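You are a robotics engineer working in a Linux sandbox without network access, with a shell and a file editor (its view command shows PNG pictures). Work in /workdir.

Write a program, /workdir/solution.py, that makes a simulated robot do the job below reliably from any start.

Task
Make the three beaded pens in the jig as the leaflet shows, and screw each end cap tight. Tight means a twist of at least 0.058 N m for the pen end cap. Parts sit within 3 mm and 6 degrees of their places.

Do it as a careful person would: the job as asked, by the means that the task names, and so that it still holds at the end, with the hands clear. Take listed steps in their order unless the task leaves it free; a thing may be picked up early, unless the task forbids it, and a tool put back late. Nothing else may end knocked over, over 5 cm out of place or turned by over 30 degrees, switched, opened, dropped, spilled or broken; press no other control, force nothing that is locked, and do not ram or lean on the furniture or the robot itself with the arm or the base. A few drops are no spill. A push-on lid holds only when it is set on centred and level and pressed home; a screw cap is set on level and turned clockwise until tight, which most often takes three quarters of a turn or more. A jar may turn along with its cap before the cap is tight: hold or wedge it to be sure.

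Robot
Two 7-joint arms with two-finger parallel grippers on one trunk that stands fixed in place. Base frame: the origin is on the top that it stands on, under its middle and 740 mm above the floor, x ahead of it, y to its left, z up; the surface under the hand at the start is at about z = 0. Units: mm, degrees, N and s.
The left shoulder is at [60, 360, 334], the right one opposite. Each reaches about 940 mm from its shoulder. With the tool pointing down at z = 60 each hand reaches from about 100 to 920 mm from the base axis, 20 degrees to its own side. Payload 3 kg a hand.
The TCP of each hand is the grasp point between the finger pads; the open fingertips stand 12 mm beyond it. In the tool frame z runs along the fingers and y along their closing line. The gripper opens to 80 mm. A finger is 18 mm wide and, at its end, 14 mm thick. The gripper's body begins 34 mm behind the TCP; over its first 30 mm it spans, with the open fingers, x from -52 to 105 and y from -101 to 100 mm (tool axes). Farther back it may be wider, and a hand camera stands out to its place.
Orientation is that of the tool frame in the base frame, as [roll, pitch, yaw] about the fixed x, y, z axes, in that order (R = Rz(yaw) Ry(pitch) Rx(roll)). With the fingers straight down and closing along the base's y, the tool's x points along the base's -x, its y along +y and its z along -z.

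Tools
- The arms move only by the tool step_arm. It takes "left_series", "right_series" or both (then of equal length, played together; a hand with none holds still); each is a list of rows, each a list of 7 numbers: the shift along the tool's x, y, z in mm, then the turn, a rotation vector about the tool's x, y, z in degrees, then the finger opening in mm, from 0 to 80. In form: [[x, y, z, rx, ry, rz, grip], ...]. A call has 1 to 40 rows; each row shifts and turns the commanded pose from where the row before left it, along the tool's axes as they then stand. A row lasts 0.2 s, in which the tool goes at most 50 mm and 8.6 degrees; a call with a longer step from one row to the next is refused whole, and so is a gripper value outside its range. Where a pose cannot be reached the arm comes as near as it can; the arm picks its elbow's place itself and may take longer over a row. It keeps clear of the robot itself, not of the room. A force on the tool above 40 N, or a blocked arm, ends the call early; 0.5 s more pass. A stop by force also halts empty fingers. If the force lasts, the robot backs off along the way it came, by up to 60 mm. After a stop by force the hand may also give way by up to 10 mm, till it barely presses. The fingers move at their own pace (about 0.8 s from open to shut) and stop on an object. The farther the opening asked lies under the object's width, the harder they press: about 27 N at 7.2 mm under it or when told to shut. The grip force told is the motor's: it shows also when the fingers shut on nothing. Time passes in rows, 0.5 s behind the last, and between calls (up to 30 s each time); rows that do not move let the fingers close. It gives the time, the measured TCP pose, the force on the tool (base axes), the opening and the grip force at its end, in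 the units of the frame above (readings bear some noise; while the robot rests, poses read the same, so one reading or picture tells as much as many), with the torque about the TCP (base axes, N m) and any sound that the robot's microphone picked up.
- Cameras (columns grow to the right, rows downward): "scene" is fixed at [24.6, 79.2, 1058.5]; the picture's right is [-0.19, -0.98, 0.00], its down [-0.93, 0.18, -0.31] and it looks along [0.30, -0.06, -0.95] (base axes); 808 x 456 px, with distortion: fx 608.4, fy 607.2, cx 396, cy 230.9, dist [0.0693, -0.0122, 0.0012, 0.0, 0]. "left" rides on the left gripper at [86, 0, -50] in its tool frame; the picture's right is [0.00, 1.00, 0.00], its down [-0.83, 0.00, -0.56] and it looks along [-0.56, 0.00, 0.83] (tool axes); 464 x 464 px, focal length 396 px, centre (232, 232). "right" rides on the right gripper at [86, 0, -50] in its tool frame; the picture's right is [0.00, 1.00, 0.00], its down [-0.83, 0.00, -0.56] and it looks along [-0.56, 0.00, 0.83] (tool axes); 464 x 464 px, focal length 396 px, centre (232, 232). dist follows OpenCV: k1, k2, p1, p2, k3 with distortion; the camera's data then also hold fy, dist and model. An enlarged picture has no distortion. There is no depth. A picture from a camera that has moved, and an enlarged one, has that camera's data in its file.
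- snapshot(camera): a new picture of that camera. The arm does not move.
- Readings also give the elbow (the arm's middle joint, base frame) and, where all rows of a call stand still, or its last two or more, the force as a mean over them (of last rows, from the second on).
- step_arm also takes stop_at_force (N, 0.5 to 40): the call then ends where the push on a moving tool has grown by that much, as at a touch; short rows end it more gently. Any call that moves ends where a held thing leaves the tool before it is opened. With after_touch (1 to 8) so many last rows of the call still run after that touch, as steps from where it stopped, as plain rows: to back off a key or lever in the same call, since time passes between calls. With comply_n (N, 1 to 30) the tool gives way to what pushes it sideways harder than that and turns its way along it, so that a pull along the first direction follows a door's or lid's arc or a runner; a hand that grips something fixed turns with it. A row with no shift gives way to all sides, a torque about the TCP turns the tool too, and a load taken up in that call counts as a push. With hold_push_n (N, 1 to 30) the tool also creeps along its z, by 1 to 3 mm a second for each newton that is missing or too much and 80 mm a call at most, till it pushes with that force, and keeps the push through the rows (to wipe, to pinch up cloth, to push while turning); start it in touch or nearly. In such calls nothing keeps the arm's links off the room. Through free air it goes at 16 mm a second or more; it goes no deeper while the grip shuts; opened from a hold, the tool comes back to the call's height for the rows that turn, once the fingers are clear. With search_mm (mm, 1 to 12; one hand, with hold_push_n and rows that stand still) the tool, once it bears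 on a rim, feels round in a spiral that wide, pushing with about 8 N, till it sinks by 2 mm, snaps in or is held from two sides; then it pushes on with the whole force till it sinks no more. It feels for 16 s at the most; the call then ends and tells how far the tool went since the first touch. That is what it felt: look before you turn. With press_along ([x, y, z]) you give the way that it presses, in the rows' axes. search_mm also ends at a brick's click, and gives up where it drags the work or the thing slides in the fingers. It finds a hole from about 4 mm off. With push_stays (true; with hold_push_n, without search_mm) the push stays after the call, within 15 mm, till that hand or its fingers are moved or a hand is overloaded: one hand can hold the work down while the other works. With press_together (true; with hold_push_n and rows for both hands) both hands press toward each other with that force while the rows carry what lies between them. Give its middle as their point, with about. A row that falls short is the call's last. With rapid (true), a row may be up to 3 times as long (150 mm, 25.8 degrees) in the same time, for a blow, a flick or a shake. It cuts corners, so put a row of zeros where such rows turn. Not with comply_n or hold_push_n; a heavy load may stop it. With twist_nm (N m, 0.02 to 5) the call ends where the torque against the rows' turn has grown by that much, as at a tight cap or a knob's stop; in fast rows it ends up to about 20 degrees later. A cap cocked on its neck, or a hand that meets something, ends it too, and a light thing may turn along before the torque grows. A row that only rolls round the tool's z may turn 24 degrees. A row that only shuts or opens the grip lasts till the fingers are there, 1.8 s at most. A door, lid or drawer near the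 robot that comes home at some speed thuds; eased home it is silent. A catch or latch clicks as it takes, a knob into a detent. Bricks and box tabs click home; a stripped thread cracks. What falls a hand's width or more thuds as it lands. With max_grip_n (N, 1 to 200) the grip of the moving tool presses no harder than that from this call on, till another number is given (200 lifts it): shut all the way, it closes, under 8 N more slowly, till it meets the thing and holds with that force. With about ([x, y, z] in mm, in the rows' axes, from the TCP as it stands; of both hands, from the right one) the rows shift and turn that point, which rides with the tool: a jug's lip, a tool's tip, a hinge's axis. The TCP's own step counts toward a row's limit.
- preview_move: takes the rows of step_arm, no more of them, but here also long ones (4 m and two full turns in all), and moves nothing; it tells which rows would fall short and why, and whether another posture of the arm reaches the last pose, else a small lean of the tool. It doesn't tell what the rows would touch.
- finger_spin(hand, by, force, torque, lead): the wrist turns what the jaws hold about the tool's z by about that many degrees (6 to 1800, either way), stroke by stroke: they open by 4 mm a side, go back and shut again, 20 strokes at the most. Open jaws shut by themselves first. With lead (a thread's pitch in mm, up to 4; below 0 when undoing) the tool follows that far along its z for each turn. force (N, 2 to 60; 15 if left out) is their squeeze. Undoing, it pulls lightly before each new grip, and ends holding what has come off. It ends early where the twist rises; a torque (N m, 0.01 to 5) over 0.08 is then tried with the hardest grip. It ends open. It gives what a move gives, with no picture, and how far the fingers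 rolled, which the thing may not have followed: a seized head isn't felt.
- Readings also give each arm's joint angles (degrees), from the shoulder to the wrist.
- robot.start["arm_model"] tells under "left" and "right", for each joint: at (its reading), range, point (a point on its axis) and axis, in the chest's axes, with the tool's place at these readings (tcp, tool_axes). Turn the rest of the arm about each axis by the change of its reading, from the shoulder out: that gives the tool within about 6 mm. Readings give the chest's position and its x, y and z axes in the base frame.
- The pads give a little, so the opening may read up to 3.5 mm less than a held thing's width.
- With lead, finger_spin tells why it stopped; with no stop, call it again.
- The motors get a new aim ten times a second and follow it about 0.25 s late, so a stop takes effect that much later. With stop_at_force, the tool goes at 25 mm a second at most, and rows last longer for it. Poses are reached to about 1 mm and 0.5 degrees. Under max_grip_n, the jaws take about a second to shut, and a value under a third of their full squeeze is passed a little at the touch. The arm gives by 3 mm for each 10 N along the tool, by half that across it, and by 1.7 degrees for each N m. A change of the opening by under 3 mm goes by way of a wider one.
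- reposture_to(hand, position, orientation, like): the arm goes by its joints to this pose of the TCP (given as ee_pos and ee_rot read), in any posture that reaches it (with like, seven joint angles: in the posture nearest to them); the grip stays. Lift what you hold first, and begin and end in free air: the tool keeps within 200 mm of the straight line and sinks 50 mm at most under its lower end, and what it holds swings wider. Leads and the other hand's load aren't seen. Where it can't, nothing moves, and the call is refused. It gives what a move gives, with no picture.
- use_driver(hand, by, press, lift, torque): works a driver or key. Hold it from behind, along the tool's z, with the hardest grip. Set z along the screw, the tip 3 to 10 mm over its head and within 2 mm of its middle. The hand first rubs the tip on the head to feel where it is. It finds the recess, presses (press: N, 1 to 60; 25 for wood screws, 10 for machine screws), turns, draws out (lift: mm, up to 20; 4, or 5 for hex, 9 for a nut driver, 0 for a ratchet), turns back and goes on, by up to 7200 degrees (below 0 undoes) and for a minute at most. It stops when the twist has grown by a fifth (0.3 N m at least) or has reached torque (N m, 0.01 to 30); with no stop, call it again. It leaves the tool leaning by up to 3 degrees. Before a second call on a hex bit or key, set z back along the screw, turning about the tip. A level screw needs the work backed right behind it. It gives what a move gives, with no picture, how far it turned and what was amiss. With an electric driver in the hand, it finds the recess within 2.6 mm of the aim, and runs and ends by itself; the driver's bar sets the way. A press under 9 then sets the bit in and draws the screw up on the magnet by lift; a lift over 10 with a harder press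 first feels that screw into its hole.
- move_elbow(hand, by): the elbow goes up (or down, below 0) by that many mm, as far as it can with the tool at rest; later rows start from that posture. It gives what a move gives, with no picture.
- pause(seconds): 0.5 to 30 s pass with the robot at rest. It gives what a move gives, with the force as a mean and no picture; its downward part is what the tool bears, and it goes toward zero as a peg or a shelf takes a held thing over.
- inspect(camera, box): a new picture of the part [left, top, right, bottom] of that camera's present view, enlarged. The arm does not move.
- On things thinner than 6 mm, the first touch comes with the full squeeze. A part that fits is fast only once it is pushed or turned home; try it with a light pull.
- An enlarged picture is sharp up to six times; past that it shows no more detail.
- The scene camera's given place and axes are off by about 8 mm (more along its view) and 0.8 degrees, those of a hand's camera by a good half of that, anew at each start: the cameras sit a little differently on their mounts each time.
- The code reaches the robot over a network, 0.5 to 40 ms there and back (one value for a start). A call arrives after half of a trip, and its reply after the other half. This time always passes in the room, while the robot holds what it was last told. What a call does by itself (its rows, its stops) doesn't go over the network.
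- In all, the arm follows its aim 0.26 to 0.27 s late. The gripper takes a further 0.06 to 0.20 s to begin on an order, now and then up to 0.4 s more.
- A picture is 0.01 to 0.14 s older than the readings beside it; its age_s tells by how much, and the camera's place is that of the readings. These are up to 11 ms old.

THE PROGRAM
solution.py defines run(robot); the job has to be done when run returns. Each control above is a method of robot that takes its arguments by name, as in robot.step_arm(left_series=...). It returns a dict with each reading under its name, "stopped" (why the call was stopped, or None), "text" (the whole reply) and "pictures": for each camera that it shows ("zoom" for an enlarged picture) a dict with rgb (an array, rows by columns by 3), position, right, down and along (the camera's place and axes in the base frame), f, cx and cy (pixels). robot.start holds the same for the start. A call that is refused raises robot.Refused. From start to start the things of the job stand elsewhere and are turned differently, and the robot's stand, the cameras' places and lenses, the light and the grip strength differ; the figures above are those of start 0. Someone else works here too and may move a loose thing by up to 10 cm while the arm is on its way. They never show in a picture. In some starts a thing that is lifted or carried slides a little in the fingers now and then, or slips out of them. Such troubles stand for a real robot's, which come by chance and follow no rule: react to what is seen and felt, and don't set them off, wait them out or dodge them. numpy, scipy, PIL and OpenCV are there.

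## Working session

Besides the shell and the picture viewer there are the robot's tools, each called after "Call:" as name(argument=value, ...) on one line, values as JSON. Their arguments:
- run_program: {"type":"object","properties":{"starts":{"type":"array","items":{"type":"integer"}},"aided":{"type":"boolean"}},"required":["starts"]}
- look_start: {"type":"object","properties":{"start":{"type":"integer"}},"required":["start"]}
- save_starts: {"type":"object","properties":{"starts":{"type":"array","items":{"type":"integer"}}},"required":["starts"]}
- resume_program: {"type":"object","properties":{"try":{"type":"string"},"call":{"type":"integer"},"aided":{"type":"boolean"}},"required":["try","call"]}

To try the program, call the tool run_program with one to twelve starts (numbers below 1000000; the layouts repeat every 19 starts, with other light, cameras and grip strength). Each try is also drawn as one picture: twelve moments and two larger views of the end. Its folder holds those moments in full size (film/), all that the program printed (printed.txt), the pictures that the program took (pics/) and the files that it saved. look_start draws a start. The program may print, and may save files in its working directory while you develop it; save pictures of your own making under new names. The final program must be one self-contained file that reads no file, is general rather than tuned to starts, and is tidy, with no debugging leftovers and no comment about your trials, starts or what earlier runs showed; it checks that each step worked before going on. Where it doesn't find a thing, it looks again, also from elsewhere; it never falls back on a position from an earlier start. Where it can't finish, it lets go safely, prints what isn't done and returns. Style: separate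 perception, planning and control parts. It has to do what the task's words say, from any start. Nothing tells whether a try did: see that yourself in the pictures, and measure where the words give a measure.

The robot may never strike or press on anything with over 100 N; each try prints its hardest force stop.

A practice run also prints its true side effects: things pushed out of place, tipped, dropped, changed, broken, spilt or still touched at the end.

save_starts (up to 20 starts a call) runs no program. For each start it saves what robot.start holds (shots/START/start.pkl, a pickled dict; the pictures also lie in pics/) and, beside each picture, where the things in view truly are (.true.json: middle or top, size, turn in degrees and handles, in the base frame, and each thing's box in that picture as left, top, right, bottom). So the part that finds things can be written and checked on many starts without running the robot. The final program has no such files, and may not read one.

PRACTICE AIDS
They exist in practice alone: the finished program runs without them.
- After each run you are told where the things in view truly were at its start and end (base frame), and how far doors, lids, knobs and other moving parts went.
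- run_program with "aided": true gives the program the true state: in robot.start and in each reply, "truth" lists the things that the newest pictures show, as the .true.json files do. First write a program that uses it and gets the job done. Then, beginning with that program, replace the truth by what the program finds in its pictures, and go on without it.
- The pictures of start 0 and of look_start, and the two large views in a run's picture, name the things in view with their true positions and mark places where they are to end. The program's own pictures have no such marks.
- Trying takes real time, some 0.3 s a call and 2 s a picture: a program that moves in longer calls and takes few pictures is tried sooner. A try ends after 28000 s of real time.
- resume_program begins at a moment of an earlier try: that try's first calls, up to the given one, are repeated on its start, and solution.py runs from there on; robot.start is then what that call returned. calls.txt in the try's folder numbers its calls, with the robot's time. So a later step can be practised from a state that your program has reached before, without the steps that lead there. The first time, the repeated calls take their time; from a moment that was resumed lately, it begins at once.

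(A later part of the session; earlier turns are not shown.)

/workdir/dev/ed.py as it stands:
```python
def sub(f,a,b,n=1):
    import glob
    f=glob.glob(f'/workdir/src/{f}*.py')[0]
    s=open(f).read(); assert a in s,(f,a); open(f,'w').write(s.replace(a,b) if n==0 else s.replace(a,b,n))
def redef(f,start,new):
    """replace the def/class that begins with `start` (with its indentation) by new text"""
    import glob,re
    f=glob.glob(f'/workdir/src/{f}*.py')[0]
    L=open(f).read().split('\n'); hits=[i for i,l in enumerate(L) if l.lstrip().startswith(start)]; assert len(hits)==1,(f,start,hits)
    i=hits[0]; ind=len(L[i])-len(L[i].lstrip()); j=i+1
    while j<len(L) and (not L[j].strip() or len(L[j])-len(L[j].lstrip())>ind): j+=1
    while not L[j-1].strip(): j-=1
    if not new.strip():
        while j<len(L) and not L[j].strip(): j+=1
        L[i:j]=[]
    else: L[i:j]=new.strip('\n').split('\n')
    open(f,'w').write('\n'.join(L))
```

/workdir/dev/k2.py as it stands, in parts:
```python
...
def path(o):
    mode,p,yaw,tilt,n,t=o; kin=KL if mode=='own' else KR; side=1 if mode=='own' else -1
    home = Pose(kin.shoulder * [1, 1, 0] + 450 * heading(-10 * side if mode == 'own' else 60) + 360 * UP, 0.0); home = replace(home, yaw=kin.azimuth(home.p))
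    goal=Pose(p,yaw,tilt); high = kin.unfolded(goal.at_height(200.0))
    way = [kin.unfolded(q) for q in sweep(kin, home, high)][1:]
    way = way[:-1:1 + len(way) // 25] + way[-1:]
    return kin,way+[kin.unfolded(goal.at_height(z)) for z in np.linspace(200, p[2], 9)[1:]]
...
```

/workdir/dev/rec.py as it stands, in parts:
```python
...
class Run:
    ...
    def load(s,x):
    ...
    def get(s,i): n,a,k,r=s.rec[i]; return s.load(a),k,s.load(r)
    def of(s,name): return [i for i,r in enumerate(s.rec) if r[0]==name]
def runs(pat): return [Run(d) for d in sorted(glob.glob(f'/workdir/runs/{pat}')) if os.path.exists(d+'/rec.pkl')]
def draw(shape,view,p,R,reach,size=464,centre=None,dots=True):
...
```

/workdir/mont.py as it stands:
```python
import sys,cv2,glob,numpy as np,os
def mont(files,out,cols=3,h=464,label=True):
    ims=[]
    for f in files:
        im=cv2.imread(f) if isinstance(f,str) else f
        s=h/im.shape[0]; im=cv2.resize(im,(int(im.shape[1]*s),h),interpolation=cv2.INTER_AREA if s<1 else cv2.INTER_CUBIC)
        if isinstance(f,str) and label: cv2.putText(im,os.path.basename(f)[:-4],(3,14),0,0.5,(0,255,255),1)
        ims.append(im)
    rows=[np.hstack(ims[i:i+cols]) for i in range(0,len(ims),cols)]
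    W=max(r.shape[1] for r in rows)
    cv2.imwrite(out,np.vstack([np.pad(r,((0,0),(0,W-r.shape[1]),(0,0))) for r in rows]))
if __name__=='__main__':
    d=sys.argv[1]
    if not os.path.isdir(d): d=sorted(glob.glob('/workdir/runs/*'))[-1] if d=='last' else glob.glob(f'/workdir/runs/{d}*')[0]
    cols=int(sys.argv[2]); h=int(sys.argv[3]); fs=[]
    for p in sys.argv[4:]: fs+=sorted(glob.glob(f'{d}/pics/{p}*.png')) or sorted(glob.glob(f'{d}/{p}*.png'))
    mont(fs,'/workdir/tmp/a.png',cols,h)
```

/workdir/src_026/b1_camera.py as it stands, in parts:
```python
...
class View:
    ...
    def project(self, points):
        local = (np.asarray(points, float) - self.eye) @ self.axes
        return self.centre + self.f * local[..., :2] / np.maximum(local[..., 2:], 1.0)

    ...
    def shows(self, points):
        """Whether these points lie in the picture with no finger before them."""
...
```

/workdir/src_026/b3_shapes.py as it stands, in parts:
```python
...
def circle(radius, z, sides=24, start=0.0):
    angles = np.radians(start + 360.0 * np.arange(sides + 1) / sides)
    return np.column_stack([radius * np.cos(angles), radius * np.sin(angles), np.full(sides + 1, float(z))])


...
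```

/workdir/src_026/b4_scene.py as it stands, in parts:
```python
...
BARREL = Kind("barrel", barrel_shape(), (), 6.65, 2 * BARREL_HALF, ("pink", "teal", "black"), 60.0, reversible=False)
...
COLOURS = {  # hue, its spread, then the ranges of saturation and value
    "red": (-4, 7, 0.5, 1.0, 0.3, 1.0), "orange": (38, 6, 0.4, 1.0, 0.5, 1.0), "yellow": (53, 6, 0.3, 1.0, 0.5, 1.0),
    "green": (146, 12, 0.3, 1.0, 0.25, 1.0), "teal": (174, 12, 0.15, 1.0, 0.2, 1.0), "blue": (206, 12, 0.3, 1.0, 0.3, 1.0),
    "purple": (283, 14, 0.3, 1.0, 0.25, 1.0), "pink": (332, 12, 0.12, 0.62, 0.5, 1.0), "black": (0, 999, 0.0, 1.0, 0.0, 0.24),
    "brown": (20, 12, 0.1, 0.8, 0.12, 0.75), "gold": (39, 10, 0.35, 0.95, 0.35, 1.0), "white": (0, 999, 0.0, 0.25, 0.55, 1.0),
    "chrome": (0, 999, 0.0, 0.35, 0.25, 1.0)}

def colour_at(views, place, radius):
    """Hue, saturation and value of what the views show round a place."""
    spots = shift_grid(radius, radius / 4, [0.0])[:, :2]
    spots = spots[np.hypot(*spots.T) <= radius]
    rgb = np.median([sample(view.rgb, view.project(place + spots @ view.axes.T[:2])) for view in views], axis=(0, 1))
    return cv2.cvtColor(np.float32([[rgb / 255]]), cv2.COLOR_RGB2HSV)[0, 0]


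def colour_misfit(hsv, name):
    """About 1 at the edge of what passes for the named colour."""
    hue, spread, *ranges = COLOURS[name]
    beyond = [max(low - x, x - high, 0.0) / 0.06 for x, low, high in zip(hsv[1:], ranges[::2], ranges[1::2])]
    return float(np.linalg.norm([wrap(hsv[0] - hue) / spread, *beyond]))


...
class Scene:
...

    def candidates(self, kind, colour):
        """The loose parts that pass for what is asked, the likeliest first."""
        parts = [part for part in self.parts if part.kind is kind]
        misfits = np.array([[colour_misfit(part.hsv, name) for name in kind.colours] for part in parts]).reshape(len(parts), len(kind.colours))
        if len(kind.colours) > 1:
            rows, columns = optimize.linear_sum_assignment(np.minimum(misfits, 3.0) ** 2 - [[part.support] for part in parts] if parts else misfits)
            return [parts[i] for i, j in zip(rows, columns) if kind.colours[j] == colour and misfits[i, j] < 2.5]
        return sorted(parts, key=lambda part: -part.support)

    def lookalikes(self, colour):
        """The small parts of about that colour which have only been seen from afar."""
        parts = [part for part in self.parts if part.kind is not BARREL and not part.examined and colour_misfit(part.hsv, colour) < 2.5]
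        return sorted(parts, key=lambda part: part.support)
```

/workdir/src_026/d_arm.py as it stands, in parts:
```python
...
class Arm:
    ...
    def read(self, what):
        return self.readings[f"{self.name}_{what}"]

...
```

```bash
cd /workdir; cat dev/col.py; timeout 500 python3 dev/col.py 2>&1 | cut -c1-200 | head -60
```

```text
exec(open('/workdir/dev/rec.py').read())
rows=[]
def true_colour(n):
    for c in ('red','orange','yellow','green','teal','blue','purple','pink','black'):
        if c in n: return c
    return 'brown' if 'wooden' in n else 'gold' if 'lantern' in n else 'white' if 'daisy' in n else 'chrome'
for r in runs('019_*')+runs('026_*')+runs('027_*')+runs('028_*'):
    for i,(name,a,k,res) in enumerate(r.rec):
        if name in('measure_part','measure_barrel','find_small_parts') and res:
            V=a[1] if name!='measure_barrel' else a[0]
            T={t['name']+str(np.round(np.array(t['centre'])/20)):t for v in V for t in v['truth']}.values()
            far=V[0]['size']>500
            for q in (res if isinstance(res,list) else [res]):
                if q['support']<0.4 or (name=='measure_barrel' and q['p'][2]>79): continue
                TT=[t for t in T if np.linalg.norm(t['centre']-q['p'])<4]
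                if TT and KINDS[q['part']].name.split()[0] in TT[0]['name']: rows.append((q['part'],true_colour(TT[0]['name']),far,r.dir[-11:],i,q['hsv']))
pickle.dump(rows,open('/workdir/tmp/col.pkl','wb'))
for key in sorted({x[:3] for x in rows}):
    X=[x for x in rows if x[:3]==key]; H=np.array([x[5] for x in X]); h0=COLOURS[key[1]][0]; H[:,0]=h0+wrap(H[:,0]-h0)
    m=np.array([colour_misfit(x[5],key[1]) for x in X]); o=np.array([min([colour_misfit(x[5],c) for c in KINDS[key[0]].colours if c!=key[1]],default=9) for x in X])
    print(key,len(X),'h',np.percentile(H[:,0],[0,50,100]).round(),'s',np.percentile(H[:,1],[0,50,100]),'v',np.percentile(H[:,2],[0,50,100]),'mis %.1f margin %.1f'%(m.max(),(o-m).min()))
('barrel', 'black', False) 34 h [-108.   16.   25.] s [0.06 0.24 0.44] v [0.06 0.12 0.17] mis 0.1 margin 6.2
('barrel', 'black', True) 43 h [-100.   18.   45.] s [0.04 0.3  0.51] v [0.06 0.15 0.96] mis 11.9 margin -6.9
('barrel', 'pink', False) 29 h [327. 344. 356.] s [0.47 0.56 0.64] v [0.46 0.69 0.85] mis 2.0 margin 1.9
('barrel', 'pink', True) 41 h [209. 338. 352.] s [0.05 0.49 0.57] v [0.58 0.74 0.89] mis 10.3 margin -7.0
('barrel', 'teal', False) 29 h [143. 172. 182.] s [0.45 0.69 0.81] v [0.23 0.45 0.59] mis 2.6 margin -1.8
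('barrel', 'teal', True) 48 h [ 30. 173. 186.] s [0.12 0.63 0.75] v [0.34 0.49 0.62] mis 12.0 margin -7.8
('daisy bead', 'white', False) 28 h [-159.   23.  100.] s [0.01 0.04 0.16] v [0.66 0.82 0.98] mis 0.2 margin 8.8
('daisy bead', 'white', True) 40 h [-171.   26.  180.] s [0.   0.02 0.07] v [0.77 0.97 1.  ] mis 0.2 margin 8.8
('end cap', 'chrome', False) 66 h [-148.   27.   44.] s [0.01 0.19 0.52] v [0.38 0.49 0.76] mis 2.9 margin 6.1
('end cap', 'chrome', True) 119 h [-160.   31.  180.] s [0.   0.09 0.37] v [0.41 0.67 0.93] mis 0.3 margin 8.7
('lantern bead', 'gold', False) 29 h [30. 36. 41.] s [0.73 0.78 0.86] v [0.46 0.62 0.74] mis 0.9 margin 8.1
('lantern bead', 'gold', True) 38 h [30. 36. 53.] s [0.49 0.78 0.86] v [0.44 0.66 0.92] mis 1.4 margin 7.6
('round bead', 'black', True) 9 h [30. 37. 86.] s [0.06 0.11 0.23] v [0.13 0.18 0.2 ] mis 0.1 margin 5.7
('round bead', 'blue', False) 30 h [202. 210. 213.] s [0.57 0.64 0.72] v [0.48 0.69 0.83] mis 0.5 margin 3.8
('round bead', 'blue', True) 41 h [199. 204. 210.] s [0.48 0.59 0.68] v [0.57 0.86 1.  ] mis 0.6 margin 3.8
('round bead', 'green', False) 23 h [138. 145. 154.] s [0.55 0.6  0.64] v [0.37 0.59 0.71] mis 0.7 margin 1.7
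('round bead', 'green', True) 37 h [141. 146. 158.] s [0.51 0.56 0.62] v [0.58 0.72 0.86] mis 1.0 margin 3.0
('round bead', 'orange', False) 31 h [26. 32. 39.] s [0.65 0.75 0.82] v [0.55 0.8  0.97] mis 1.9 margin 2.2
('round bead', 'orange', True) 37 h [32. 39. 45.] s [0.53 0.66 0.76] v [0.75 0.94 1.  ] mis 1.2 margin 0.1
('round bead', 'pink', False) 22 h [325. 335. 344.] s [0.38 0.45 0.53] v [0.59 0.82 0.96] mis 1.0 margin 0.7
('round bead', 'pink', True) 41 h [307. 328. 342.] s [0.17 0.33 0.46] v [0.69 0.9  1.  ] mis 2.1 margin 0.7
('round bead', 'purple', False) 31 h [269. 280. 289.] s [0.44 0.54 0.65] v [0.42 0.7  0.9 ] mis 1.0 margin 2.0
('round bead', 'purple', True) 41 h [271. 280. 293.] s [0.39 0.49 0.57] v [0.6  0.82 0.95] mis 0.9 margin 2.5
('round bead', 'red', False) 27 h [-7. -4. -1.] s [0.74 0.77 0.85] v [0.45 0.7  0.81] mis 0.4 margin 2.6
('round bead', 'red', True) 36 h [-9. -4. -2.] s [0.67 0.74 0.83] v [0.57 0.81 0.97] mis 0.7 margin 1.5
('round bead', 'yellow', True) 11 h [51. 54. 61.] s [0.45 0.58 0.65] v [0.83 0.94 1.  ] mis 1.3 margin 1.8
('wooden bead', 'brown', False) 19 h [16. 23. 25.] s [0.58 0.73 0.8 ] v [0.14 0.29 0.42] mis 0.4 margin 8.6
('wooden bead', 'brown', True) 42 h [ 2. 21. 33.] s [0.08 0.33 0.69] v [0.24 0.51 0.7 ] mis 1.5 margin 7.5
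```

```bash
cd /workdir; ls runs | tail -32 | tr '\n' ' '; cat dev/xp1.py; for s in 57 61 65; do grep -E "true_bead|true_up|screw_down ->|measure_seat.*lantern" runs/026_start$s/log.txt | tail -12 | cut -c1-250; echo; done
```

```text
019_start52 019_start54 020_start47 021_start11 022_start11 023_start11 024_start11 025_start11 026_start57 026_start58 026_start59 026_start60 026_start61 026_start62 026_start63 026_start64 026_start65 026_start66 027_start57 027_start59 027_start61 027_start62 027_start63 027_start65 028_start67 028_start68 028_start69 028_start70 028_start71 028_start72 028_start73 028_start74 def _state(pen):
    T = sorted([t for t in _D['last'] if np.linalg.norm((t['centre'] - pen.barrel.p)[:2]) < 9 and 'jig' not in t['name']], key=lambda t: t['centre'][2])
    B = next((t for t in T if 'pen barrel' in t['name']), None); C = next((t for t in T if 'cap' in t['name']), None)
    if not B or not C: return None, str([t['name'] for t in T])
    return C['yaw'] - B['yaw'], f"B{B['yaw']:.0f} t{B['tilt']} z{B['centre'][2]:.0f} cz{C['centre'][2]:.0f} ct{C['tilt']} beads " + ' '.join(f"{wrap(t['yaw'] - B['yaw']):.0f}" for t in T if 'bead' in t['name'])
def _xrun(robot):
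    cell = Cell(robot); assembly = Assembly(cell)
    cell.survey()
    for arm in cell.arms[::-1]: cell.calibrate_near(arm)
    pens = sorted(cell.scene.pens, key=lambda pen: BARREL.colours.index(pen.colour)); k = 2; pen = pens[k]
    for step in LEAFLET_STEPS:
        if not assembly.fit(pen, *step[k]): return
    fin = Finishing(cell, pen); arm = fin.arm; fin.hold_cap(120.0)
    rel, _ = _state(pen); tot = [0.0, rel]
    def note(what, expect):
        rel, s = _state(pen)
        if rel is not None:
            tot[0] += expect + wrap(tot[1] - rel - expect); tot[1] = rel
        _say('XP', what, f"tot {tot[0]:.0f}", s, arm.p, 'w', arm.width)
    note('start', 0)
    def spin(by, force, torque, lead):
        r = arm.call('finger_spin', hand=arm.name, by=by, force=force, torque=torque, lead=lead); arm.resync(); arm.opening = arm.width
        note(f"spin {by} -> {r['fingers rolled']}/{r['strokes']} {(r['stopped'] or '')[:40]}", r['fingers rolled'] * (np.sign(by) if r['fingers rolled'] > 0 else 1)); return r
    for i in range(16):
        if spin(120, 20.0, 0.05, 0.7)['stopped']: break
    fin.leave(); fin.hold_cap(70.0); note('rehold', 0)
    for T in (0.072, 0.072, 0.09, 0.09):
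        arm.grip(200.0); hit = arm.wrench(22.0, T); note(f'wrench {T} {hit}', 0); arm.roll_about(np.zeros(3), 6.0); arm.release(22.0)
    fin.leave(); note('left', 0)
    cell.measure_pen(arm, pen)
    fin.hold(pen.seat(ROUND, 3) + 6.0, fin.middle_yaw + 30, 17.0)
    for T in (0.02, 0.04):
        arm.grip(15.0); hit = arm.wrench(30.0, T); note(f'top bead {T} {hit}', 0); arm.release(26.0)
    fin.leave(); fin.hold_cap(-100.0); note('rehold', 0)
    for by in [-60] + [-300] * 3 + [-40] * 12:
        r = spin(by, 25.0, 0.08, -0.7)
        if r['stopped'] and 'twist' not in r['stopped']: break
_run = _xrun
 967  1726   #167 measure_seat 0.3s lantern bead 2v  [343.7 -51.2 117.4] lean 0.5 yaw 15.2 sup 0.57 over -0.7 <gold lantern bead err [-0.3 -0.2 -0.6] yaw -120 tilt 0>
 991  1760   #169 measure_seat 0.3s lantern bead 2v  [343.2 -51.  117.6] lean 0.7 yaw 4.7 sup 0.51 over -0.3 <gold lantern bead err [ 0.2  0.  -0.4] yaw -130 tilt 0>
1008  1786  true_bead -> jig -90 lack barrel z81.0 y-30 red bead z99.0 y-31 antern bead z118.0 y-123 purple bead z136.0 y137 end cap z151.0 y1
1052  1850 true_up == black right real 2259
1055  1853 true_bead == black right real 2264
1059  1860   #174 measure_seat 0.2s lantern bead 2v  [342.2 -51.1 117.5] lean 1.3 yaw 7.9 sup 0.53 over -0.1 <gold lantern bead err [ 0.2 -0.1 -0.5] yaw -127 tilt 1>
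1083  1895   #176 measure_seat 0.2s lantern bead 2v  [343.2 -50.6 117.5] lean 0.8 yaw 14.7 sup 0.56 over -0.1 <gold lantern bead err [ 0.2 -0.6 -0.5] yaw -120 tilt 0>
1107  1930   #178 measure_seat 0.3s lantern bead 2v  [342.9 -50.5 117. ] lean 0.7 yaw -1.7 sup 0.55 over -0.8 <gold lantern bead err [-0.1  0.5 -1. ] yaw -137 tilt 0>
1131  1965   #180 measure_seat 0.3s lantern bead 2v  [343.4 -51.2 117.7] lean 0.2 yaw 47.5 sup 0.55 over -0.1 <gold lantern bead err [ 0.4 -0.2 -0.3] yaw -132 tilt 0>
1153  1998   #182 measure_seat 0.3s lantern bead 2v  [342.9 -50.8 117.3] lean 0.9 yaw -3.9 sup 0.55 over -0.6 <gold lantern bead err [-0.1  0.2 -0.7] yaw -139 tilt 0>
1173  2025  true_bead -> jig -90 lack barrel z81.0 y-37 red bead z99.0 y-45 antern bead z118.0 y-137 purple bead z136.0 y122 end cap z151.0 y-9
1193  2052  true_up -> jig -90 lack barrel z81.0 y-28 red bead z99.0 y-36 antern bead z118.0 y-128 purple bead z136.0 y131 end cap z151.0 y0

1032  1810 true_up == teal right real 2155
1040  1820  true_up -> jig 93 teal barrel z81.0 y-27 orange bead z99.0 y-157 barrel bead z118.0 y7 blue bead z136.0 y-132 end cap z151.0 y79
1104  2034  screw_down -> jig 93 lack barrel z81.0 y25 red bead z99.0 y51 antern bead z118.0 y13 purple bead z136.0 y161 end cap z151.0 y134
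1124  2060 true_up == black right real 2493
1127  2064 true_bead == black right real 2498
1131  2070   #183 measure_seat 0.3s lantern bead 2v  [266.5 131.2 117.5] lean 0.8 yaw 12.2 sup 0.57 over -0.1 <gold lantern bead err [-0.5  0.2 -0.5] yaw 12 tilt 0>
1155  2105   #185 measure_seat 0.2s lantern bead 2v  [266.9 131.1 117.7] lean 0.9 yaw 9.2 sup 0.52 over -0.8 <gold lantern bead err [-0.1  0.1 -0.3] yaw 10 tilt 0>
1178  2138   #187 measure_seat 0.3s lantern bead 2v  [267.  131.2 117.6] lean 0.6 yaw 7.8 sup 0.55 over -1.0 <gold lantern bead err [-0.   0.2 -0.4] yaw 9 tilt 0>
1202  2174   #189 measure_seat 0.3s lantern bead 2v  [267.2 131.1 117.9] lean 0.7 yaw 6.1 sup 0.58 over -0.9 <gold lantern bead err [ 0.2  0.1 -0.1] yaw 6 tilt 0>
1226  2209   #191 measure_seat 0.3s lantern bead 2v  [267.1 131.6 117.7] lean 0.2 yaw 3.7 sup 0.56 over -0.7 <gold lantern bead err [ 0.1  0.6 -0.3] yaw 4 tilt 0>
1246  2236  true_bead -> jig 93 lack barrel z81.0 y25 red bead z99.0 y42 antern bead z118.0 y2 purple bead z136.0 y150 end cap z151.0 y134
1261  2260  true_up -> jig 93 lack barrel z81.0 y34 red bead z99.0 y50 antern bead z118.0 y10 purple bead z136.0 y159 end cap z151.0 y143

 845  1605 true_up == teal left real 1861
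 853  1614  true_up -> jig 98 teal barrel z81.0 y36 orange bead z99.0 y-180 barrel bead z118.0 y-66 blue bead z136.0 y143 end cap z151.0 y-110
 906  1838  screw_down -> jig 98 lack barrel z81.0 y30 red bead z99.0 y-108 antern bead z118.0 y-117 purple bead z136.0 y-148 end cap z151.0 y-89
 930  1874 true_up == black left real 2226
 933  1878 true_bead == black left real 2232
 937  1884   #166 measure_seat 0.3s lantern bead 2v  [265.3  23.6 117.7] lean 1.0 yaw 17.6 sup 0.58 over -1.1 <gold lantern bead err [-0.7  0.6 -0.3] yaw -118 tilt 0>
 957  1916   #168 measure_seat 0.2s lantern bead 2v  [265.6  24.  117.7] lean 0.4 yaw 12.3 sup 0.62 over 0.4 <gold lantern bead err [-0.4  1.  -0.3] yaw -123 tilt 0>
 981  1951   #170 measure_seat 0.2s lantern bead 2v  [265.5  23.5 117.6] lean 0.8 yaw 10.4 sup 0.62 over -0.7 <gold lantern bead err [-0.5  0.5 -0.4] yaw -125 tilt 0>
1001  1983   #172 measure_seat 0.3s lantern bead 2v  [265.6  23.7 117.6] lean 0.6 yaw 9.1 sup 0.63 over 0.3 <gold lantern bead err [-0.4  0.7 -0.4] yaw -126 tilt 0>
1022  2019   #174 measure_seat 0.2s lantern bead 2v  [265.4  23.7 117.9] lean 0.3 yaw 6.6 sup 0.59 over -0.7 <gold lantern bead err [-0.6  0.7 -0.1] yaw -128 tilt 0>
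1039  2045  true_bead -> jig 98 lack barrel z81.0 y30 red bead z99.0 y-117 antern bead z118.0 y-128 purple bead z136.0 y-159 end cap z151.0 y-95
1064  2086  true_up -> jig 98 lack barrel z81.0 y39 red bead z99.0 y-108 antern bead z118.0 y-119 purple bead z136.0 y-150 end cap z151.0 y-86
```

```bash
cd /workdir; for s in 57 61 62; do grep -E "XP" runs/027_start$s/log.txt | head -18 | cut -c12-200; echo; done; grep -E "spin|hold ->" runs/026_start61/log.txt | head -20 | cut -c1-200
```

```text
XP start tot 0 B-37 t0 z81 cz153 ct0 beads 19 -62 -155 [343.2 -49.7 156.9] w 21.3
XP spin 120 -> 120.0/2  tot 118 B-38 t0 z81 cz153 ct0 beads 20 -61 -154 [343.6 -50.8 156.6] w 21.5
XP spin 120 -> 120.0/2  tot 237 B-38 t0 z81 cz152 ct0 beads 20 -61 -155 [342.5 -50.4 156.5] w 21.5
XP spin 120 -> 120.0/2  tot 355 B-37 t0 z81 cz152 ct0 beads 20 -61 -155 [342.2 -50.9 156.4] w 21.2
XP spin 120 -> 120.0/2  tot 473 B-37 t0 z81 cz152 ct0 beads 19 -62 -155 [342.2 -50.2 156.3] w 20.5
XP spin 120 -> 120.0/2  tot 590 B-38 t0 z81 cz152 ct0 beads 19 -61 -155 [342.5 -50.2 155.8] w 21.6
XP spin 120 -> 120.0/2  tot 708 B-38 t0 z81 cz151 ct0 beads 20 -61 -155 [342.4 -50.7 155.1] w 20.2
XP spin 120 -> 120.0/2  tot 826 B-37 t0 z81 cz151 ct0 beads 19 -62 -155 [342.6 -50.5 154.5] w 20.7
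XP spin 120 -> 120.0/2  tot 938 B-38 t0 z81 cz151 ct0 beads 16 -73 159 [343.  -50.8 153.7] w 21.1
XP spin 120 -> 120.0/2  tot 1048 B-37 t0 z81 cz151 ct0 beads -16 -153 71 [342.7 -50.8 153.2] w 20.8
XP spin 120 -> 70.0/3 the twist at the wrist rose to the torqu tot 1123 B-37 t0 z81 cz151 ct0 beads -28 177 13 [343.2 -50.7 152.8] w 21.4
XP rehold tot 1123 B-37 t0 z81 cz151 ct0 beads -28 177 13 [343.3 -49.8 156.8] w 21.4
XP wrench 0.072 True tot 1123 B-45 t0 z81 cz151 ct0 beads -28 177 13 [343.4 -49.6 157. ] w 11.7
XP wrench 0.072 True tot 1122 B-47 t0 z81 cz151 ct0 beads -28 177 13 [343.1 -49.4 156.9] w 12.0
XP wrench 0.09 True tot 1122 B-57 t0 z81 cz151 ct0 beads -27 178 14 [342.9 -49.4 156.8] w 12.0
XP wrench 0.09 True tot 1122 B-51 t0 z81 cz151 ct0 beads -27 178 13 [342.9 -49.5 156.8] w 12.4
XP left tot 1122 B-38 t0 z81 cz151 ct0 beads -28 177 13 [343.3 -50.  192.4] w 22.0
XP top bead 0.02 True tot 1122 B-39 t0 z81 cz151 ct0 beads -28 176 12 [343.2 -50.1 142.7] w 15.7

XP start tot 0 B27 t0 z81 cz153 ct0 beads 82 17 -143 [266.8 129.4 157.4] w 21.4
XP spin 120 -> 120.0/2  tot 118 B26 t0 z81 cz153 ct0 beads 82 18 -143 [266.8 130.2 157.3] w 21.5
XP spin 120 -> 120.0/2  tot 237 B26 t0 z81 cz152 ct0 beads 82 18 -142 [266.7 129.5 156.7] w 21.5
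XP spin 120 -> 120.0/2  tot 354 B25 t0 z81 cz152 ct0 beads 83 18 -142 [266.9 129.6 156.5] w 21.5
XP spin 120 -> 120.0/2  tot 472 B25 t0 z81 cz152 ct0 beads 83 18 -142 [267.5 129.6 156.7] w 21.2
XP spin 120 -> 120.0/2  tot 590 B26 t0 z81 cz152 ct0 beads 82 17 -143 [266.4 129.6 156.7] w 20.4
XP spin 120 -> 120.0/2  tot 707 B26 t0 z81 cz151 ct0 beads 82 18 -143 [266.4 129.1 156.6] w 20.6
XP spin 120 -> 120.0/2  tot 825 B26 t0 z81 cz151 ct0 beads 82 17 -144 [266.5 129.6 156.7] w 20.1
XP spin 120 -> 120.0/2  tot 941 B25 t0 z81 cz151 ct0 beads 82 17 -144 [267.1 130.  156.8] w 21.2
XP spin 120 -> 48.0/2 the twist at the wrist rose to the torqu tot 994 B25 t0 z81 cz151 ct0 beads 82 17 -145 [267.5 129.7 155.8] w 21.3
XP rehold tot 994 B25 t0 z81 cz151 ct0 beads 82 17 -145 [267.1 132.6 156.6] w 21.3
XP wrench 0.072 True tot 1001 B22 t1 z81 cz151 ct1 beads 82 16 -145 [267.2 132.7 156.6] w 12.2
XP wrench 0.072 True tot 1002 B20 t1 z81 cz151 ct1 beads 82 17 -145 [267.3 132.  156.4] w 12.1
XP wrench 0.09 True tot 1012 B17 t1 z81 cz151 ct0 beads 81 16 -146 [267.2 131.6 156.5] w 12.5
XP wrench 0.09 False tot 1016 B16 t0 z81 cz151 ct0 beads 81 15 -147 [266.5 131.4 156.3] w 11.8
XP left tot 1015 B24 t0 z81 cz151 ct0 beads 81 16 -147 [268.3 132.4 191.1] w 22.0
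XP top bead 0.02 True tot 1016 B26 t0 z81 cz151 ct0 beads 80 14 -150 [268.  130.7 142.9] w 15.6
XP top bead 0.04 False tot 1016 B24 t0 z81 cz151 ct0 beads 75 2 -178 [267.7 130.5 142.9] w 15.6

XP start tot 0 B-155 t1 z81 cz153 ct1 beads -166 -116 8 [342.4 -52.2 156.4] w 21.8
XP spin 120 -> 120.0/2  tot 116 B-158 t0 z81 cz153 ct0 beads -166 -116 8 [342.  -51.8 156.1] w 21.6
XP spin 120 -> 120.0/2  tot 235 B-158 t0 z81 cz152 ct0 beads -167 -117 7 [342.5 -50.9 155.8] w 21.6
XP spin 120 -> 120.0/2  tot 354 B-158 t0 z81 cz152 ct0 beads -167 -117 7 [342.7 -51.  154.9] w 21.1
XP spin 120 -> 120.0/2  tot 472 B-159 t0 z81 cz152 ct0 beads -166 -116 8 [342.7 -50.9 154.3] w 19.9
XP spin 120 -> 120.0/2  tot 590 B-158 t0 z81 cz152 ct0 beads -170 -125 -22 [343.  -51.2 153.4] w 20.6
XP spin 120 -> 120.0/3  tot 702 B-158 t0 z81 cz152 ct0 beads -175 -154 -96 [342.9 -50.9 152.5] w 21.2
XP spin 120 -> 120.0/3  tot 821 B-158 t0 z81 cz151 ct0 beads 170 154 152 [342.9 -50.9 153. ] w 20.2
XP spin 120 -> 120.0/4  tot 952 B-160 t0 z81 cz151 ct0 beads 149 93 47 [342.3 -50.9 152.8] w 21.3
XP spin 120 -> 120.0/2  tot 1072 B-158 t0 z81 cz151 ct0 beads 138 65 1 [342.5 -50.9 153.2] w 21.3
XP spin 120 -> 120.0/3  tot 1186 B-158 t0 z81 cz151 ct0 beads 131 50 -15 [343.2 -51.  153. ] w 21.4
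XP spin 120 -> 2.0/2 the twist at the wrist rose to the torqu tot 1195 B-158 t0 z81 cz151 ct0 beads 129 47 -18 [343.1 -50.9 152.8] w 21.3
XP rehold tot 1195 B-158 t0 z81 cz151 ct0 beads 129 47 -18 [342.9 -50.8 155.8] w 21.3
XP wrench 0.072 True tot 1196 B-162 t0 z81 cz151 ct0 beads 129 46 -19 [344.3 -51.  155.7] w 12.2
XP wrench 0.072 True tot 1195 B-162 t0 z81 cz151 ct0 beads 129 47 -18 [344.1 -51.1 155.7] w 12.0
XP wrench 0.09 True tot 1195 B-163 t0 z81 cz151 ct1 beads 129 47 -18 [343.9 -50.8 155.7] w 11.9
XP wrench 0.09 True tot 1195 B-163 t0 z81 cz151 ct0 beads 129 47 -18 [343.9 -50.9 155.6] w 11.9
XP left tot 1195 B-157 t0 z81 cz151 ct0 beads 129 47 -18 [344.2 -51.  191.8] w 22.1

 738  1240  hold -> [274.7  11.7 157.8] yaw 225 tilt 0 F [-0.3, 0.7, -0.5]
 739  1310   STOP right finger_spin the twist at the wrist rose to the torque asked for {} [274.   11.2 154.5] F [-0.7, 0.0, -0.5] q [ 33  -1  27 151   1  30 -45]
 739  1310   spin 997.0 8 [274.   11.2 154.5]
 756  1332  hold -> [272.8  10.  156.8] yaw 175 tilt 0 F [0.3, 0.4, -0.2]
 786  1372  hold -> [275.    9.5 156.7] yaw 105 tilt -0 F [-0.5, 0.7, -1.1]
 811  1407  hold -> [275.4  13.2 156.6] yaw 175 tilt -0 F [-0.2, 0.7, -0.5]
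 838  1447  hold -> [272.7  13.7 155.4] yaw 105 tilt 0 F [-0.4, -0.2, -0.4]
 864  1483  hold -> [275.2  13.4 156.1] yaw 175 tilt 0 F [0.1, 0.8, 0.9]
 894  1524  hold -> [273.8  11.4 156.7] yaw 105 tilt 0 F [0.0, -1.0, -0.2]
 920  1561  hold -> [273.6  10.8 155.9] yaw 175 tilt 0 F [0.4, 0.6, -0.2]
 943  1595  hold -> [275.   10.4 157.1] yaw 105 tilt 0 F [0.7, 1.2, -0.5]
1003  1693  hold -> [270.5  70.3 157.5] yaw 229 tilt 0 F [-0.4, 0.4, -0.1]
1004  1753   spin 981.0 8 [271.2  70.2 154.8]
1005  1773   STOP right finger_spin the twist at the wrist rose to the torque asked for {} [270.7  70.5 154.3] F [0.7, -0.2, 0.3] q [ 27   7  36 141  -9  33 -55]
1005  1773   spin 11.0 2 [270.7  70.5 154.3]
1025  1800  hold -> [271.4  71.  156.9] yaw 179 tilt 0 F [-0.9, -0.2, 0.7]
1098  1912  hold -> [268.1 132.  156.4] yaw 232 tilt 0 F [0.1, 0.0, -0.2]
1099  1978   spin 748.0 9 [267.6 130.5 154.4]
1100  2029   STOP right finger_spin the twist at the wrist rose to the torque asked for {} [267.7 130.2 153.9] F [-0.3, 1.0, 0.0] q [  13   22   53  130  -29   39 -146]
1100  2029   spin 488.0 7 [267.7 130.2 153.9]
```

```bash
cd /workdir; grep -E "====|SETBACK|SEARCH|find_small|measure_part" runs/026_start64/log.txt | cut -c1-230 | awk 'NR<=70' | grep -vE "measure_part.*err \[ ?-?0" | head -50; grep -iE "moved|someone|side" runs/026_start64/printed.txt | head
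```

```text
  77    82   #3 find_small_parts 24.2s rou0.78(344,248) woo0.77(147,-26) rou0.76(164,91) rou0.75(372,-31) rou0.73(225,137) dai0.71(309,342) rou0.71(203,315) rou0.71(151,196) rou0.68(199,-150) end0.68(127,-168) lan0.66(325,96) rou0
 125   189 fit ======== pink barrel -> pink  real 409 cpu 53
 169   258 fit ======== teal barrel -> teal  real 500 cpu 60
 214   334 fit ======== black barrel -> black  real 572 cpu 66
 255   405 fit ======== green round bead -> pink  real 637 cpu 72
 298   483 fit ======== orange round bead -> teal  real 700 cpu 79
 304   512 recover SETBACK <run_path>.Setback: no way to grip it was found
 312   556 recover SETBACK <run_path>.Setback: no way to grip it was found
 320   600 recover SETBACK <run_path>.Setback: no way to grip it was found
 328   646 recover SETBACK <run_path>.Setback: no way to grip it was found
 336   690 recover SETBACK <run_path>.Setback: no way to grip it was found
 344   733 recover SETBACK <run_path>.Setback: no way to grip it was found
 352   778 recover SETBACK <run_path>.Setback: no way to grip it was found
 360   827 recover SETBACK <run_path>.Setback: no way to grip it was found
 368   878 recover SETBACK <run_path>.Setback: no way to grip it was found
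 376   930 recover SETBACK <run_path>.Setback: no way to grip it was found
 378   944 fit ======== red round bead -> black  real 1248 cpu 251
 418  1024 fit ======== white daisy bead -> pink  real 1323 cpu 261
 457  1086 fit ======== gold lantern bead -> black  real 1391 cpu 269
 499  1160 fit ======== pink round bead -> pink  real 1464 cpu 277
 543  1239 fit ======== purple round bead -> black  real 1530 cpu 286
 587  1312 fit ======== chrome end cap -> pink  real 1593 cpu 294
 798  1831 fit ======== chrome end cap -> black  real 2102 cpu 327
```

```bash
cd /workdir; grep -nE "orange" runs/026_start64/log.txt | head -5 | cut -c1-230;  grep -E "find_small" runs/026_start64/log.txt | head -1; grep -E "survey" runs/026_start64/log.txt | cut -c1-200; grep -l "SEARCH" runs/0{19,26}_*/log.txt; for f in runs/0{19,26}_*/log.txt; do echo $f $(grep -E "SEARCH|REFIND|SETBACK" $f | cut -c12-70 | head -5 | tr '\n' '|'); done; ls runs/026_start64
```

```text
96: 298   483 fit ======== orange round bead -> teal  real 700 cpu 79
97: 304   512   #69 measure_part 2.4s 2v round bead [371.4 -31.    7.4] lean 0.0 yaw 1.8 sup 0.74 hsv [31.850000381469727, 0.7599999904632568, 0.7599999904632568] <orange bead err [-0.6  0.   0.4] yaw -7 tilt 0>
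99: 312   556   #70 measure_part 2.2s 2v round bead [371.6 -30.9   7.4] lean 0.0 yaw -2.6 sup 0.78 hsv [31.709999084472656, 0.75, 0.8199999928474426] <orange bead err [-0.4  0.1  0.4] yaw -7 tilt 0>
101: 320   600   #71 measure_part 2.4s 2v round bead [371.4 -31.1   7.7] lean 0.0 yaw 1.1 sup 0.80 hsv [33.47999954223633, 0.75, 0.8100000023841858] <orange bead err [-0.6 -0.1  0.7] yaw -7 tilt 0>
103: 328   646   #72 measure_part 2.2s 2v round bead [371.5 -31.1   7.3] lean 0.0 yaw -4.1 sup 0.79 hsv [33.130001068115234, 0.75, 0.7699999809265137] <orange bead err [-0.5 -0.1  0.3] yaw -7 tilt 0>
  77    82   #3 find_small_parts 24.2s rou0.78(344,248) woo0.77(147,-26) rou0.76(164,91) rou0.75(372,-31) rou0.73(225,137) dai0.71(309,342) rou0.71(203,315) rou0.71(151,196) rou0.68(199,-150) end0.68(127,-168) lan0.66(325,96) rou0.64(425,179) end0.61(192,-295) end0.59(501,-370)
  77    82  survey -> jig  [284.5 -90.1  -0. ] lean 0.0 yaw -90.0 sup 0.69 leaflet  [406.7 -88.8   0. ] lean 0.0 yaw 2.7 sup 0.62 [[-0.96, 2.48, -0.56, 0.52, -0.25, -0.06, 0.67, -0.3, -0.2], [-0.96, -
runs/026_start58/log.txt
runs/026_start62/log.txt
runs/026_start63/log.txt
runs/026_start66/log.txt
runs/019_start11/log.txt
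runs/019_start38/log.txt
runs/019_start40/log.txt
runs/019_start41/log.txt recover SETBACK <run_path>.Setback: it is no longer where i|
runs/019_start42/log.txt recover SETBACK <run_path>.Setback: the jig is not where it|
runs/019_start45/log.txt recover SETBACK <run_path>.Setback: no way to grip it was f|recover SETBACK <run_path>.Setback: it is no longer where i|recover SETBACK <run_path>.Setback: no way to grip it was f|recover SETBACK <run_path>.Setback: no way to grip it was f|recover SETBACK <run_path>.Setback: no way to grip it was f|
runs/019_start47/log.txt
runs/019_start48/log.txt
runs/019_start5/log.txt recover SETBACK <run_path>.Setback: the fingers met somethi|recover SETBACK <run_path>.Setback: the fingers met somethi|recover SETBACK <run_path>.Setback: the fingers met somethi|recover SETBACK <run_path>.Setback: the fingers met somethi|recover SETBACK <run_path>.Setback: the fingers met somethi|
runs/019_start51/log.txt recover SETBACK <run_path>.Dropped: it slipped out of the f|recover SETBACK <run_path>.Setback: the fingers met somethi|recover SETBACK <run_path>.Setback: the arm was stopped on |
runs/019_start52/log.txt recover SETBACK <run_path>.Setback: the arm was stopped on |recover SETBACK <run_path>.Setback: as it is held, it canno|
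runs/019_start54/log.txt recover SETBACK <run_path>.Setback: it is no longer where i|recover SETBACK <run_path>.Setback: it would not go on|
runs/026_start57/log.txt recover SETBACK <run_path>.Setback: the pen does not stand |
runs/026_start58/log.txt recover SETBACK <run_path>.Setback: it is no longer where i|search_near SEARCH [390.1 381.7 18.7]|recover SETBACK <run_path>.Dropped: it slipped out of the f|search_near SEARCH [357.3 283.9 195.7]|recover SETBACK <run_path>.Setback: the arm was stopped on |
runs/026_start59/log.txt recover SETBACK <run_path>.Setback: the pen does not stand |recover SETBACK <run_path>.Setback: the pen does not stand |
runs/026_start60/log.txt recover SETBACK <run_path>.Setback: as it is held, it canno|
runs/026_start61/log.txt recover SETBACK <run_path>.Setback: as it is held, it canno|recover SETBACK <run_path>.Setback: the pen does not stand |recover SETBACK <run_path>.Setback: the pen does not stand |recover SETBACK <run_path>.Setback: the pen does not stand |recover SETBACK <run_path>.Setback: the pen does not stand |
runs/026_start62/log.txt recover SETBACK <run_path>.Setback: the pen does not stand |recover SETBACK <run_path>.Dropped: it is no longer on its |search_near SEARCH [344.5 -50.9 80.9]|search_near SEARCH [307.5 -57.5 12. ]|search_near SEARCH [308.2 -41.7 17.9]|
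runs/026_start63/log.txt recover SETBACK <run_path>.Setback: it is no longer where i|search_near SEARCH [306.7 -93.8 14.8]|
runs/026_start64/log.txt recover SETBACK <run_path>.Setback: no way to grip it was f|recover SETBACK <run_path>.Setback: no way to grip it was f|recover SETBACK <run_path>.Setback: no way to grip it was f|recover SETBACK <run_path>.Setback: no way to grip it was f|recover SETBACK <run_path>.Setback: no way to grip it was f|
runs/026_start65/log.txt
runs/026_start66/log.txt recover SETBACK <run_path>.Dropped: it slipped out of the f|search_near SEARCH [ 381. -275.9 284.1]|
calls.txt
film
film.png
log.txt
pics
printed.txt
rec.pkl
solution.py
```

```bash
cd /workdir; cat > dev/col2.py <<'E'
exec(open('/workdir/dev/rec.py').read())
out={}
for r in runs('019_*')+runs('026_*')+runs('028_*'):
    per={}
    for i,(name,a,k,res) in enumerate(r.rec):
        if name in('measure_part','measure_again'):
            V=a[1] if name=='measure_part' else [a[1]]
            for vd in V:
                T=[t for t in vd['truth'] if any(c in t['name'] for c in('yellow','orange'))]
                if not T: continue
                v=r.load(vd)
                for t in T:
                    c=np.array(t['centre'],float)
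                    if v.shows(c+circle(7,0,6)).all():
                        per.setdefault(t['name'],[]).append(colour_at([v],c,5.7))
    print(r.dir[-11:],{k:(len(x),np.round(np.percentile(np.array(x)[:,0],[0,50,100])).tolist(),round(float(np.median(np.array(x)[:,2])),2)) for k,x in per.items()})
E
timeout 550 python3 dev/col2.py; python3 - <<'E'
import json,glob
for n in range(19):
    T=json.load(open(glob.glob(f'/workdir/shots/{n}/pics/*scene*.true.json')[0]))
    T=T if isinstance(T,list) else T.get('things',T)
    print(n,[t['name'] for t in T if 'yellow' in t['name'] or ('black' in t['name'] and 'bead' in t['name'])])
E
```

```text
019_start11 {}
019_start38 {'round orange bead': (3, [25.0, 28.0, 32.0], 0.73)}
019_start40 {'round orange bead': (3, [23.0, 24.0, 27.0], 0.62)}
019_start41 {'round orange bead': (3, [25.0, 28.0, 33.0], 0.71)}
019_start42 {}
019_start45 {'round orange bead': (5, [26.0, 30.0, 34.0], 0.87)}
019_start47 {'round orange bead': (3, [27.0, 33.0, 39.0], 0.93)}
019_start48 {'round orange bead': (3, [25.0, 31.0, 40.0], 0.86)}
/019_start5 {}
019_start51 {'round orange bead': (3, [25.0, 28.0, 34.0], 0.71)}
019_start52 {'round orange bead': (3, [27.0, 32.0, 34.0], 0.93)}
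019_start54 {'round orange bead': (5, [23.0, 27.0, 41.0], 0.65)}
026_start57 {'round orange bead': (3, [21.0, 26.0, 31.0], 0.52)}
026_start58 {'round orange bead': (3, [26.0, 35.0, 39.0], 0.79)}
026_start59 {'round orange bead': (3, [22.0, 27.0, 30.0], 0.73)}
026_start60 {'round orange bead': (3, [25.0, 28.0, 31.0], 0.76)}
026_start61 {'round orange bead': (6, [27.0, 33.0, 34.0], 0.65)}
026_start62 {'round orange bead': (3, [25.0, 31.0, 32.0], 0.72)}
026_start63 {'round orange bead': (3, [31.0, 33.0, 35.0], 0.78)}
026_start64 {'round orange bead': (20, [29.0, 31.0, 35.0], 0.78)}
026_start65 {'round orange bead': (3, [25.0, 36.0, 42.0], 0.88)}
026_start66 {'round orange bead': (3, [25.0, 32.0, 33.0], 0.81)}
028_start67 {}
028_start68 {}
028_start69 {}
028_start70 {}
028_start71 {}
028_start72 {}
028_start73 {}
028_start74 {}
0 []
1 []
2 []
3 []
4 ['round yellow bead']
5 []
6 []
7 []
8 []
9 []
10 ['round yellow bead']
11 []
12 []
13 []
14 ['round yellow bead']
15 []
16 []
17 []
18 []
```

```bash
cd /workdir; cp -r src src_028; python3 - <<'E'
import sys; sys.path.insert(0,'/workdir/dev')
from ed import *
sub('b4','''"orange": (38, 6, 0.4, 1.0, 0.5, 1.0), "yellow": (53, 6, 0.3, 1.0, 0.5, 1.0),''','''"orange": (33, 7, 0.4, 1.0, 0.45, 1.0), "yellow": (51, 7, 0.3, 1.0, 0.45, 1.0),''')
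sub('b4','''"teal": (174, 12, 0.15, 1.0, 0.2, 1.0)''','''"teal": (168, 16, 0.15, 1.0, 0.2, 1.0)''')
sub('b4','''"pink": (332, 12, 0.12, 0.62, 0.5, 1.0), "black": (0, 999, 0.0, 1.0, 0.0, 0.24),''','''"pink": (333, 13, 0.12, 0.62, 0.45, 1.0), "black": (0, 999, 0.0, 0.6, 0.0, 0.18),''')
sub('b4','''"chrome": (0, 999, 0.0, 0.35, 0.25, 1.0)}''','''"chrome": (0, 999, 0.0, 0.45, 0.25, 1.0)}''')
redef('b4','def candidates','''
    def candidates(self, kind, colour):
        """The loose parts that pass for what is asked, the likeliest first."""
        parts = sorted((part for part in self.parts if part.kind is kind), key=lambda part: -part.support)
        if len(kind.colours) == 1 or not parts:
            return parts
        misfits, limit = np.array([[colour_misfit(part.hsv, name) for name in kind.colours] for part in parts]), 4.0 if kind is BARREL else 2.5
        rows, columns = optimize.linear_sum_assignment(np.minimum(misfits, limit + 0.5) ** 2 - [[part.support] for part in parts])
        return [parts[i] for i, j in zip(rows, columns) if kind.colours[j] == colour and misfits[i, j] < limit]
''')
redef('b4','def lookalikes','''
    def lookalikes(self, kind, colour):
        """The parts that have only been seen from afar and may yet be what is asked."""
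        def may_be(part):
            if BARREL in (kind, part.kind):
                return part.kind is kind
            return colour_misfit(part.hsv, colour) < 2.5 or min(colour_misfit(part.hsv, name) for name in part.kind.colours) > 1.6

        return sorted((part for part in self.parts if not part.examined and may_be(part)), key=lambda part: colour_misfit(part.hsv, colour))
''')
E
sed -n 1,200p dev/xp2.py
```

```text
def keep_views(tag, views): return None
_record('keep_views', lambda r, tag, views: f"{tag} {len(views)}v")
def _xrun(robot):
    cell = Cell(robot); assembly = Assembly(cell); scene = cell.scene
    cell.survey()
    rng = np.random.default_rng(int(abs(scene.jig.p[0]) * 1000))
    pens = sorted(scene.pens, key=lambda pen: BARREL.colours.index(pen.colour))
    drops = []
    cell.calibrate_near(cell.arms[1])
    _grasps = cell.grasps
    cell.grasps = lambda part, pen: (g for g in _grasps(part, pen) if g.arm is cell.arms[1])
    for k, pen in enumerate(pens):
        try:
            part = cell.find(BARREL, pen.colour, pen)
            grasp = assembly.approach(part, pen, []); arm = grasp.arm
            assembly.pick(grasp, part)
            share = (rng.uniform(0.3, 0.8), rng.uniform(0.85, 1.05), rng.uniform(0.0, 0.3))[k]
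            at = part.p + share * (scene.socket(pen) - part.p) + rng.normal(0, 3, 3)
            cell.travel(arm, Pose(np.append(at[:2], rng.uniform(180, 250)), arm.aim.yaw, rng.choice([0, 0, 20])))
            arm.release(20.0); arm.call('pause', seconds=2.0); arm.rise(330 - arm.p[2]); drops.append(at)
            views = cell.look_down(arm, at * [1, 1, 0] + np.array([[-30, 60, 0], [-30, -60, 0], [60, 0, 0]]))
            keep_views(pen.colour, views)
            _say('DROP', at, [(t['name'], t['centre'], t['tilt'], t['size']) for t in _D['last'] if t['name'] == pen.colour + ' pen barrel'])
        except Setback as s: _say('XP', s)
    for arm in cell.arms:
        keep_views('outskirts ' + arm.name, cell.look_down(arm, np.array(cell.OUTSKIRTS) * [1, arm.side, 1]))
_run = _xrun
```

```bash
cd /workdir; grep -h DROP runs/028_*/log.txt | cut -c12-200; cat > dev/fb0.py <<'E'
exec(open('/workdir/dev/rec.py').read())
ims=[]
for r in runs('028_*'):
    for i in r.of('keep_views'):
        tag=r.rec[i][1][0]
        if 'outs' in tag: continue
        (tag,views),_,_=r.get(i)
        T=[t for v in views for t in v.truth if t['name']==tag+' pen barrel']
        if not T: print(r.dir,tag,'unseen'); continue
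        c=np.array(T[0]['centre'],float)
        v=min(views,key=lambda v:np.linalg.norm(v.project(c)-v.centre))
        ims.append(draw(BARREL.shape,v,c,np.eye(3),95,size=300,dots=False))
print(T[0])
while len(ims)%6: ims.append(ims[0]*0)
cv2.imwrite('/workdir/tmp/fb0.png',np.vstack([np.hstack(ims[i:i+6]) for i in range(0,len(ims),6)]))
E
python3 dev/fb0.py
```

```text
DROP [ 304.4 -269.5   64.5] [('pink pen barrel', [341.0, -261.0, 6.0], 90, [12.0, 13.0, 138.0])]
DROP [ 247.4 -175.2   50.1] [('teal pen barrel', [233.0, -204.0, 6.0], 90, [12.0, 13.0, 138.0])]
DROP [ 289.  -256.6   69.9] [('black pen barrel', [224.0, -254.0, 6.0], 90, [12.0, 13.0, 138.0])]
DROP [352.9 -51.3  51.1] [('pink pen barrel', [431.0, -28.0, 6.0], 90, [12.0, 13.0, 138.0])]
DROP [344.9 -41.6  51.2] [('teal pen barrel', [343.0, -40.0, 81.0], 0, [12.0, 13.0, 138.0])]
DROP [ 379.4 -197.2   73.6] [('black pen barrel', [326.0, -159.0, 6.0], 90, [12.0, 13.0, 138.0])]
DROP [ 302.9 -124.6   65.1] [('pink pen barrel', [299.0, -175.0, 14.0], 90, [12.0, 13.0, 138.0])]
DROP [ 357.  -140.    60.6] [('pink pen barrel', [378.0, -214.0, 15.0], 95, [12.0, 13.0, 138.0])]
DROP [ 344.6 -108.8   53. ] [('teal pen barrel', [428.0, -138.0, 6.0], 90, [12.0, 13.0, 138.0])]
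DROP [ 367.6 -238.4   79.2] [('black pen barrel', [415.0, -146.0, 6.0], 90, [12.0, 13.0, 138.0])]
DROP [ 370.9 -125.6   53.6] [('pink pen barrel', [339.0, -109.0, 20.0], 75, [12.0, 13.0, 138.0])]
DROP [311.7 -90.8  47.1] [('teal pen barrel', [287.0, -160.0, 14.0], 90, [12.0, 13.0, 138.0])]
DROP [ 359.2 -186.7   67.7] [('black pen barrel', [365.0, -251.0, 14.0], 90, [12.0, 13.0, 138.0])]
DROP [358.  -35.1  65.8] [('pink pen barrel', [469.0, 21.0, 6.0], 90, [12.0, 13.0, 138.0])]
DROP [347.1  42.1  51.7] [('teal pen barrel', [348.0, 43.0, 81.0], 0, [12.0, 13.0, 138.0])]
DROP [ 380.1 -113.7   75.9] [('black pen barrel', [394.0, -8.0, 6.0], 93, [12.0, 13.0, 138.0])]
DROP [ 363.6 -259.8   67.5] [('pink pen barrel', [305.0, -260.0, 8.0], 88, [12.0, 13.0, 138.0])]
DROP [ 337.1 -136.2   44.7] [('teal pen barrel', [429.0, -181.0, 6.0], 90, [12.0, 13.0, 138.0])]
DROP [ 377.5 -297.    71.5] [('black pen barrel', [428.0, -281.0, 15.0], 81, [12.0, 13.0, 138.0])]
DROP [ 369.2 -215.6   67.2] [('pink pen barrel', [419.0, -170.0, 6.0], 90, [12.0, 13.0, 138.0])]
DROP [344.7 -93.   40.9] [('teal pen barrel', [343.0, -90.0, 81.0], 0, [12.0, 13.0, 138.0])]
DROP [ 375.9 -254.2   75.5] [('black pen barrel', [377.0, -238.0, 44.0], 90, [12.0, 13.0, 138.0])]
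{'name': 'black pen barrel', 'centre': [377.0, -238.0, 44.0], 'size': [12.0, 13.0, 138.0], 'yaw': 22.0, 'tilt': 90, 'foot_top_z': [38.0, 49.0]}
```

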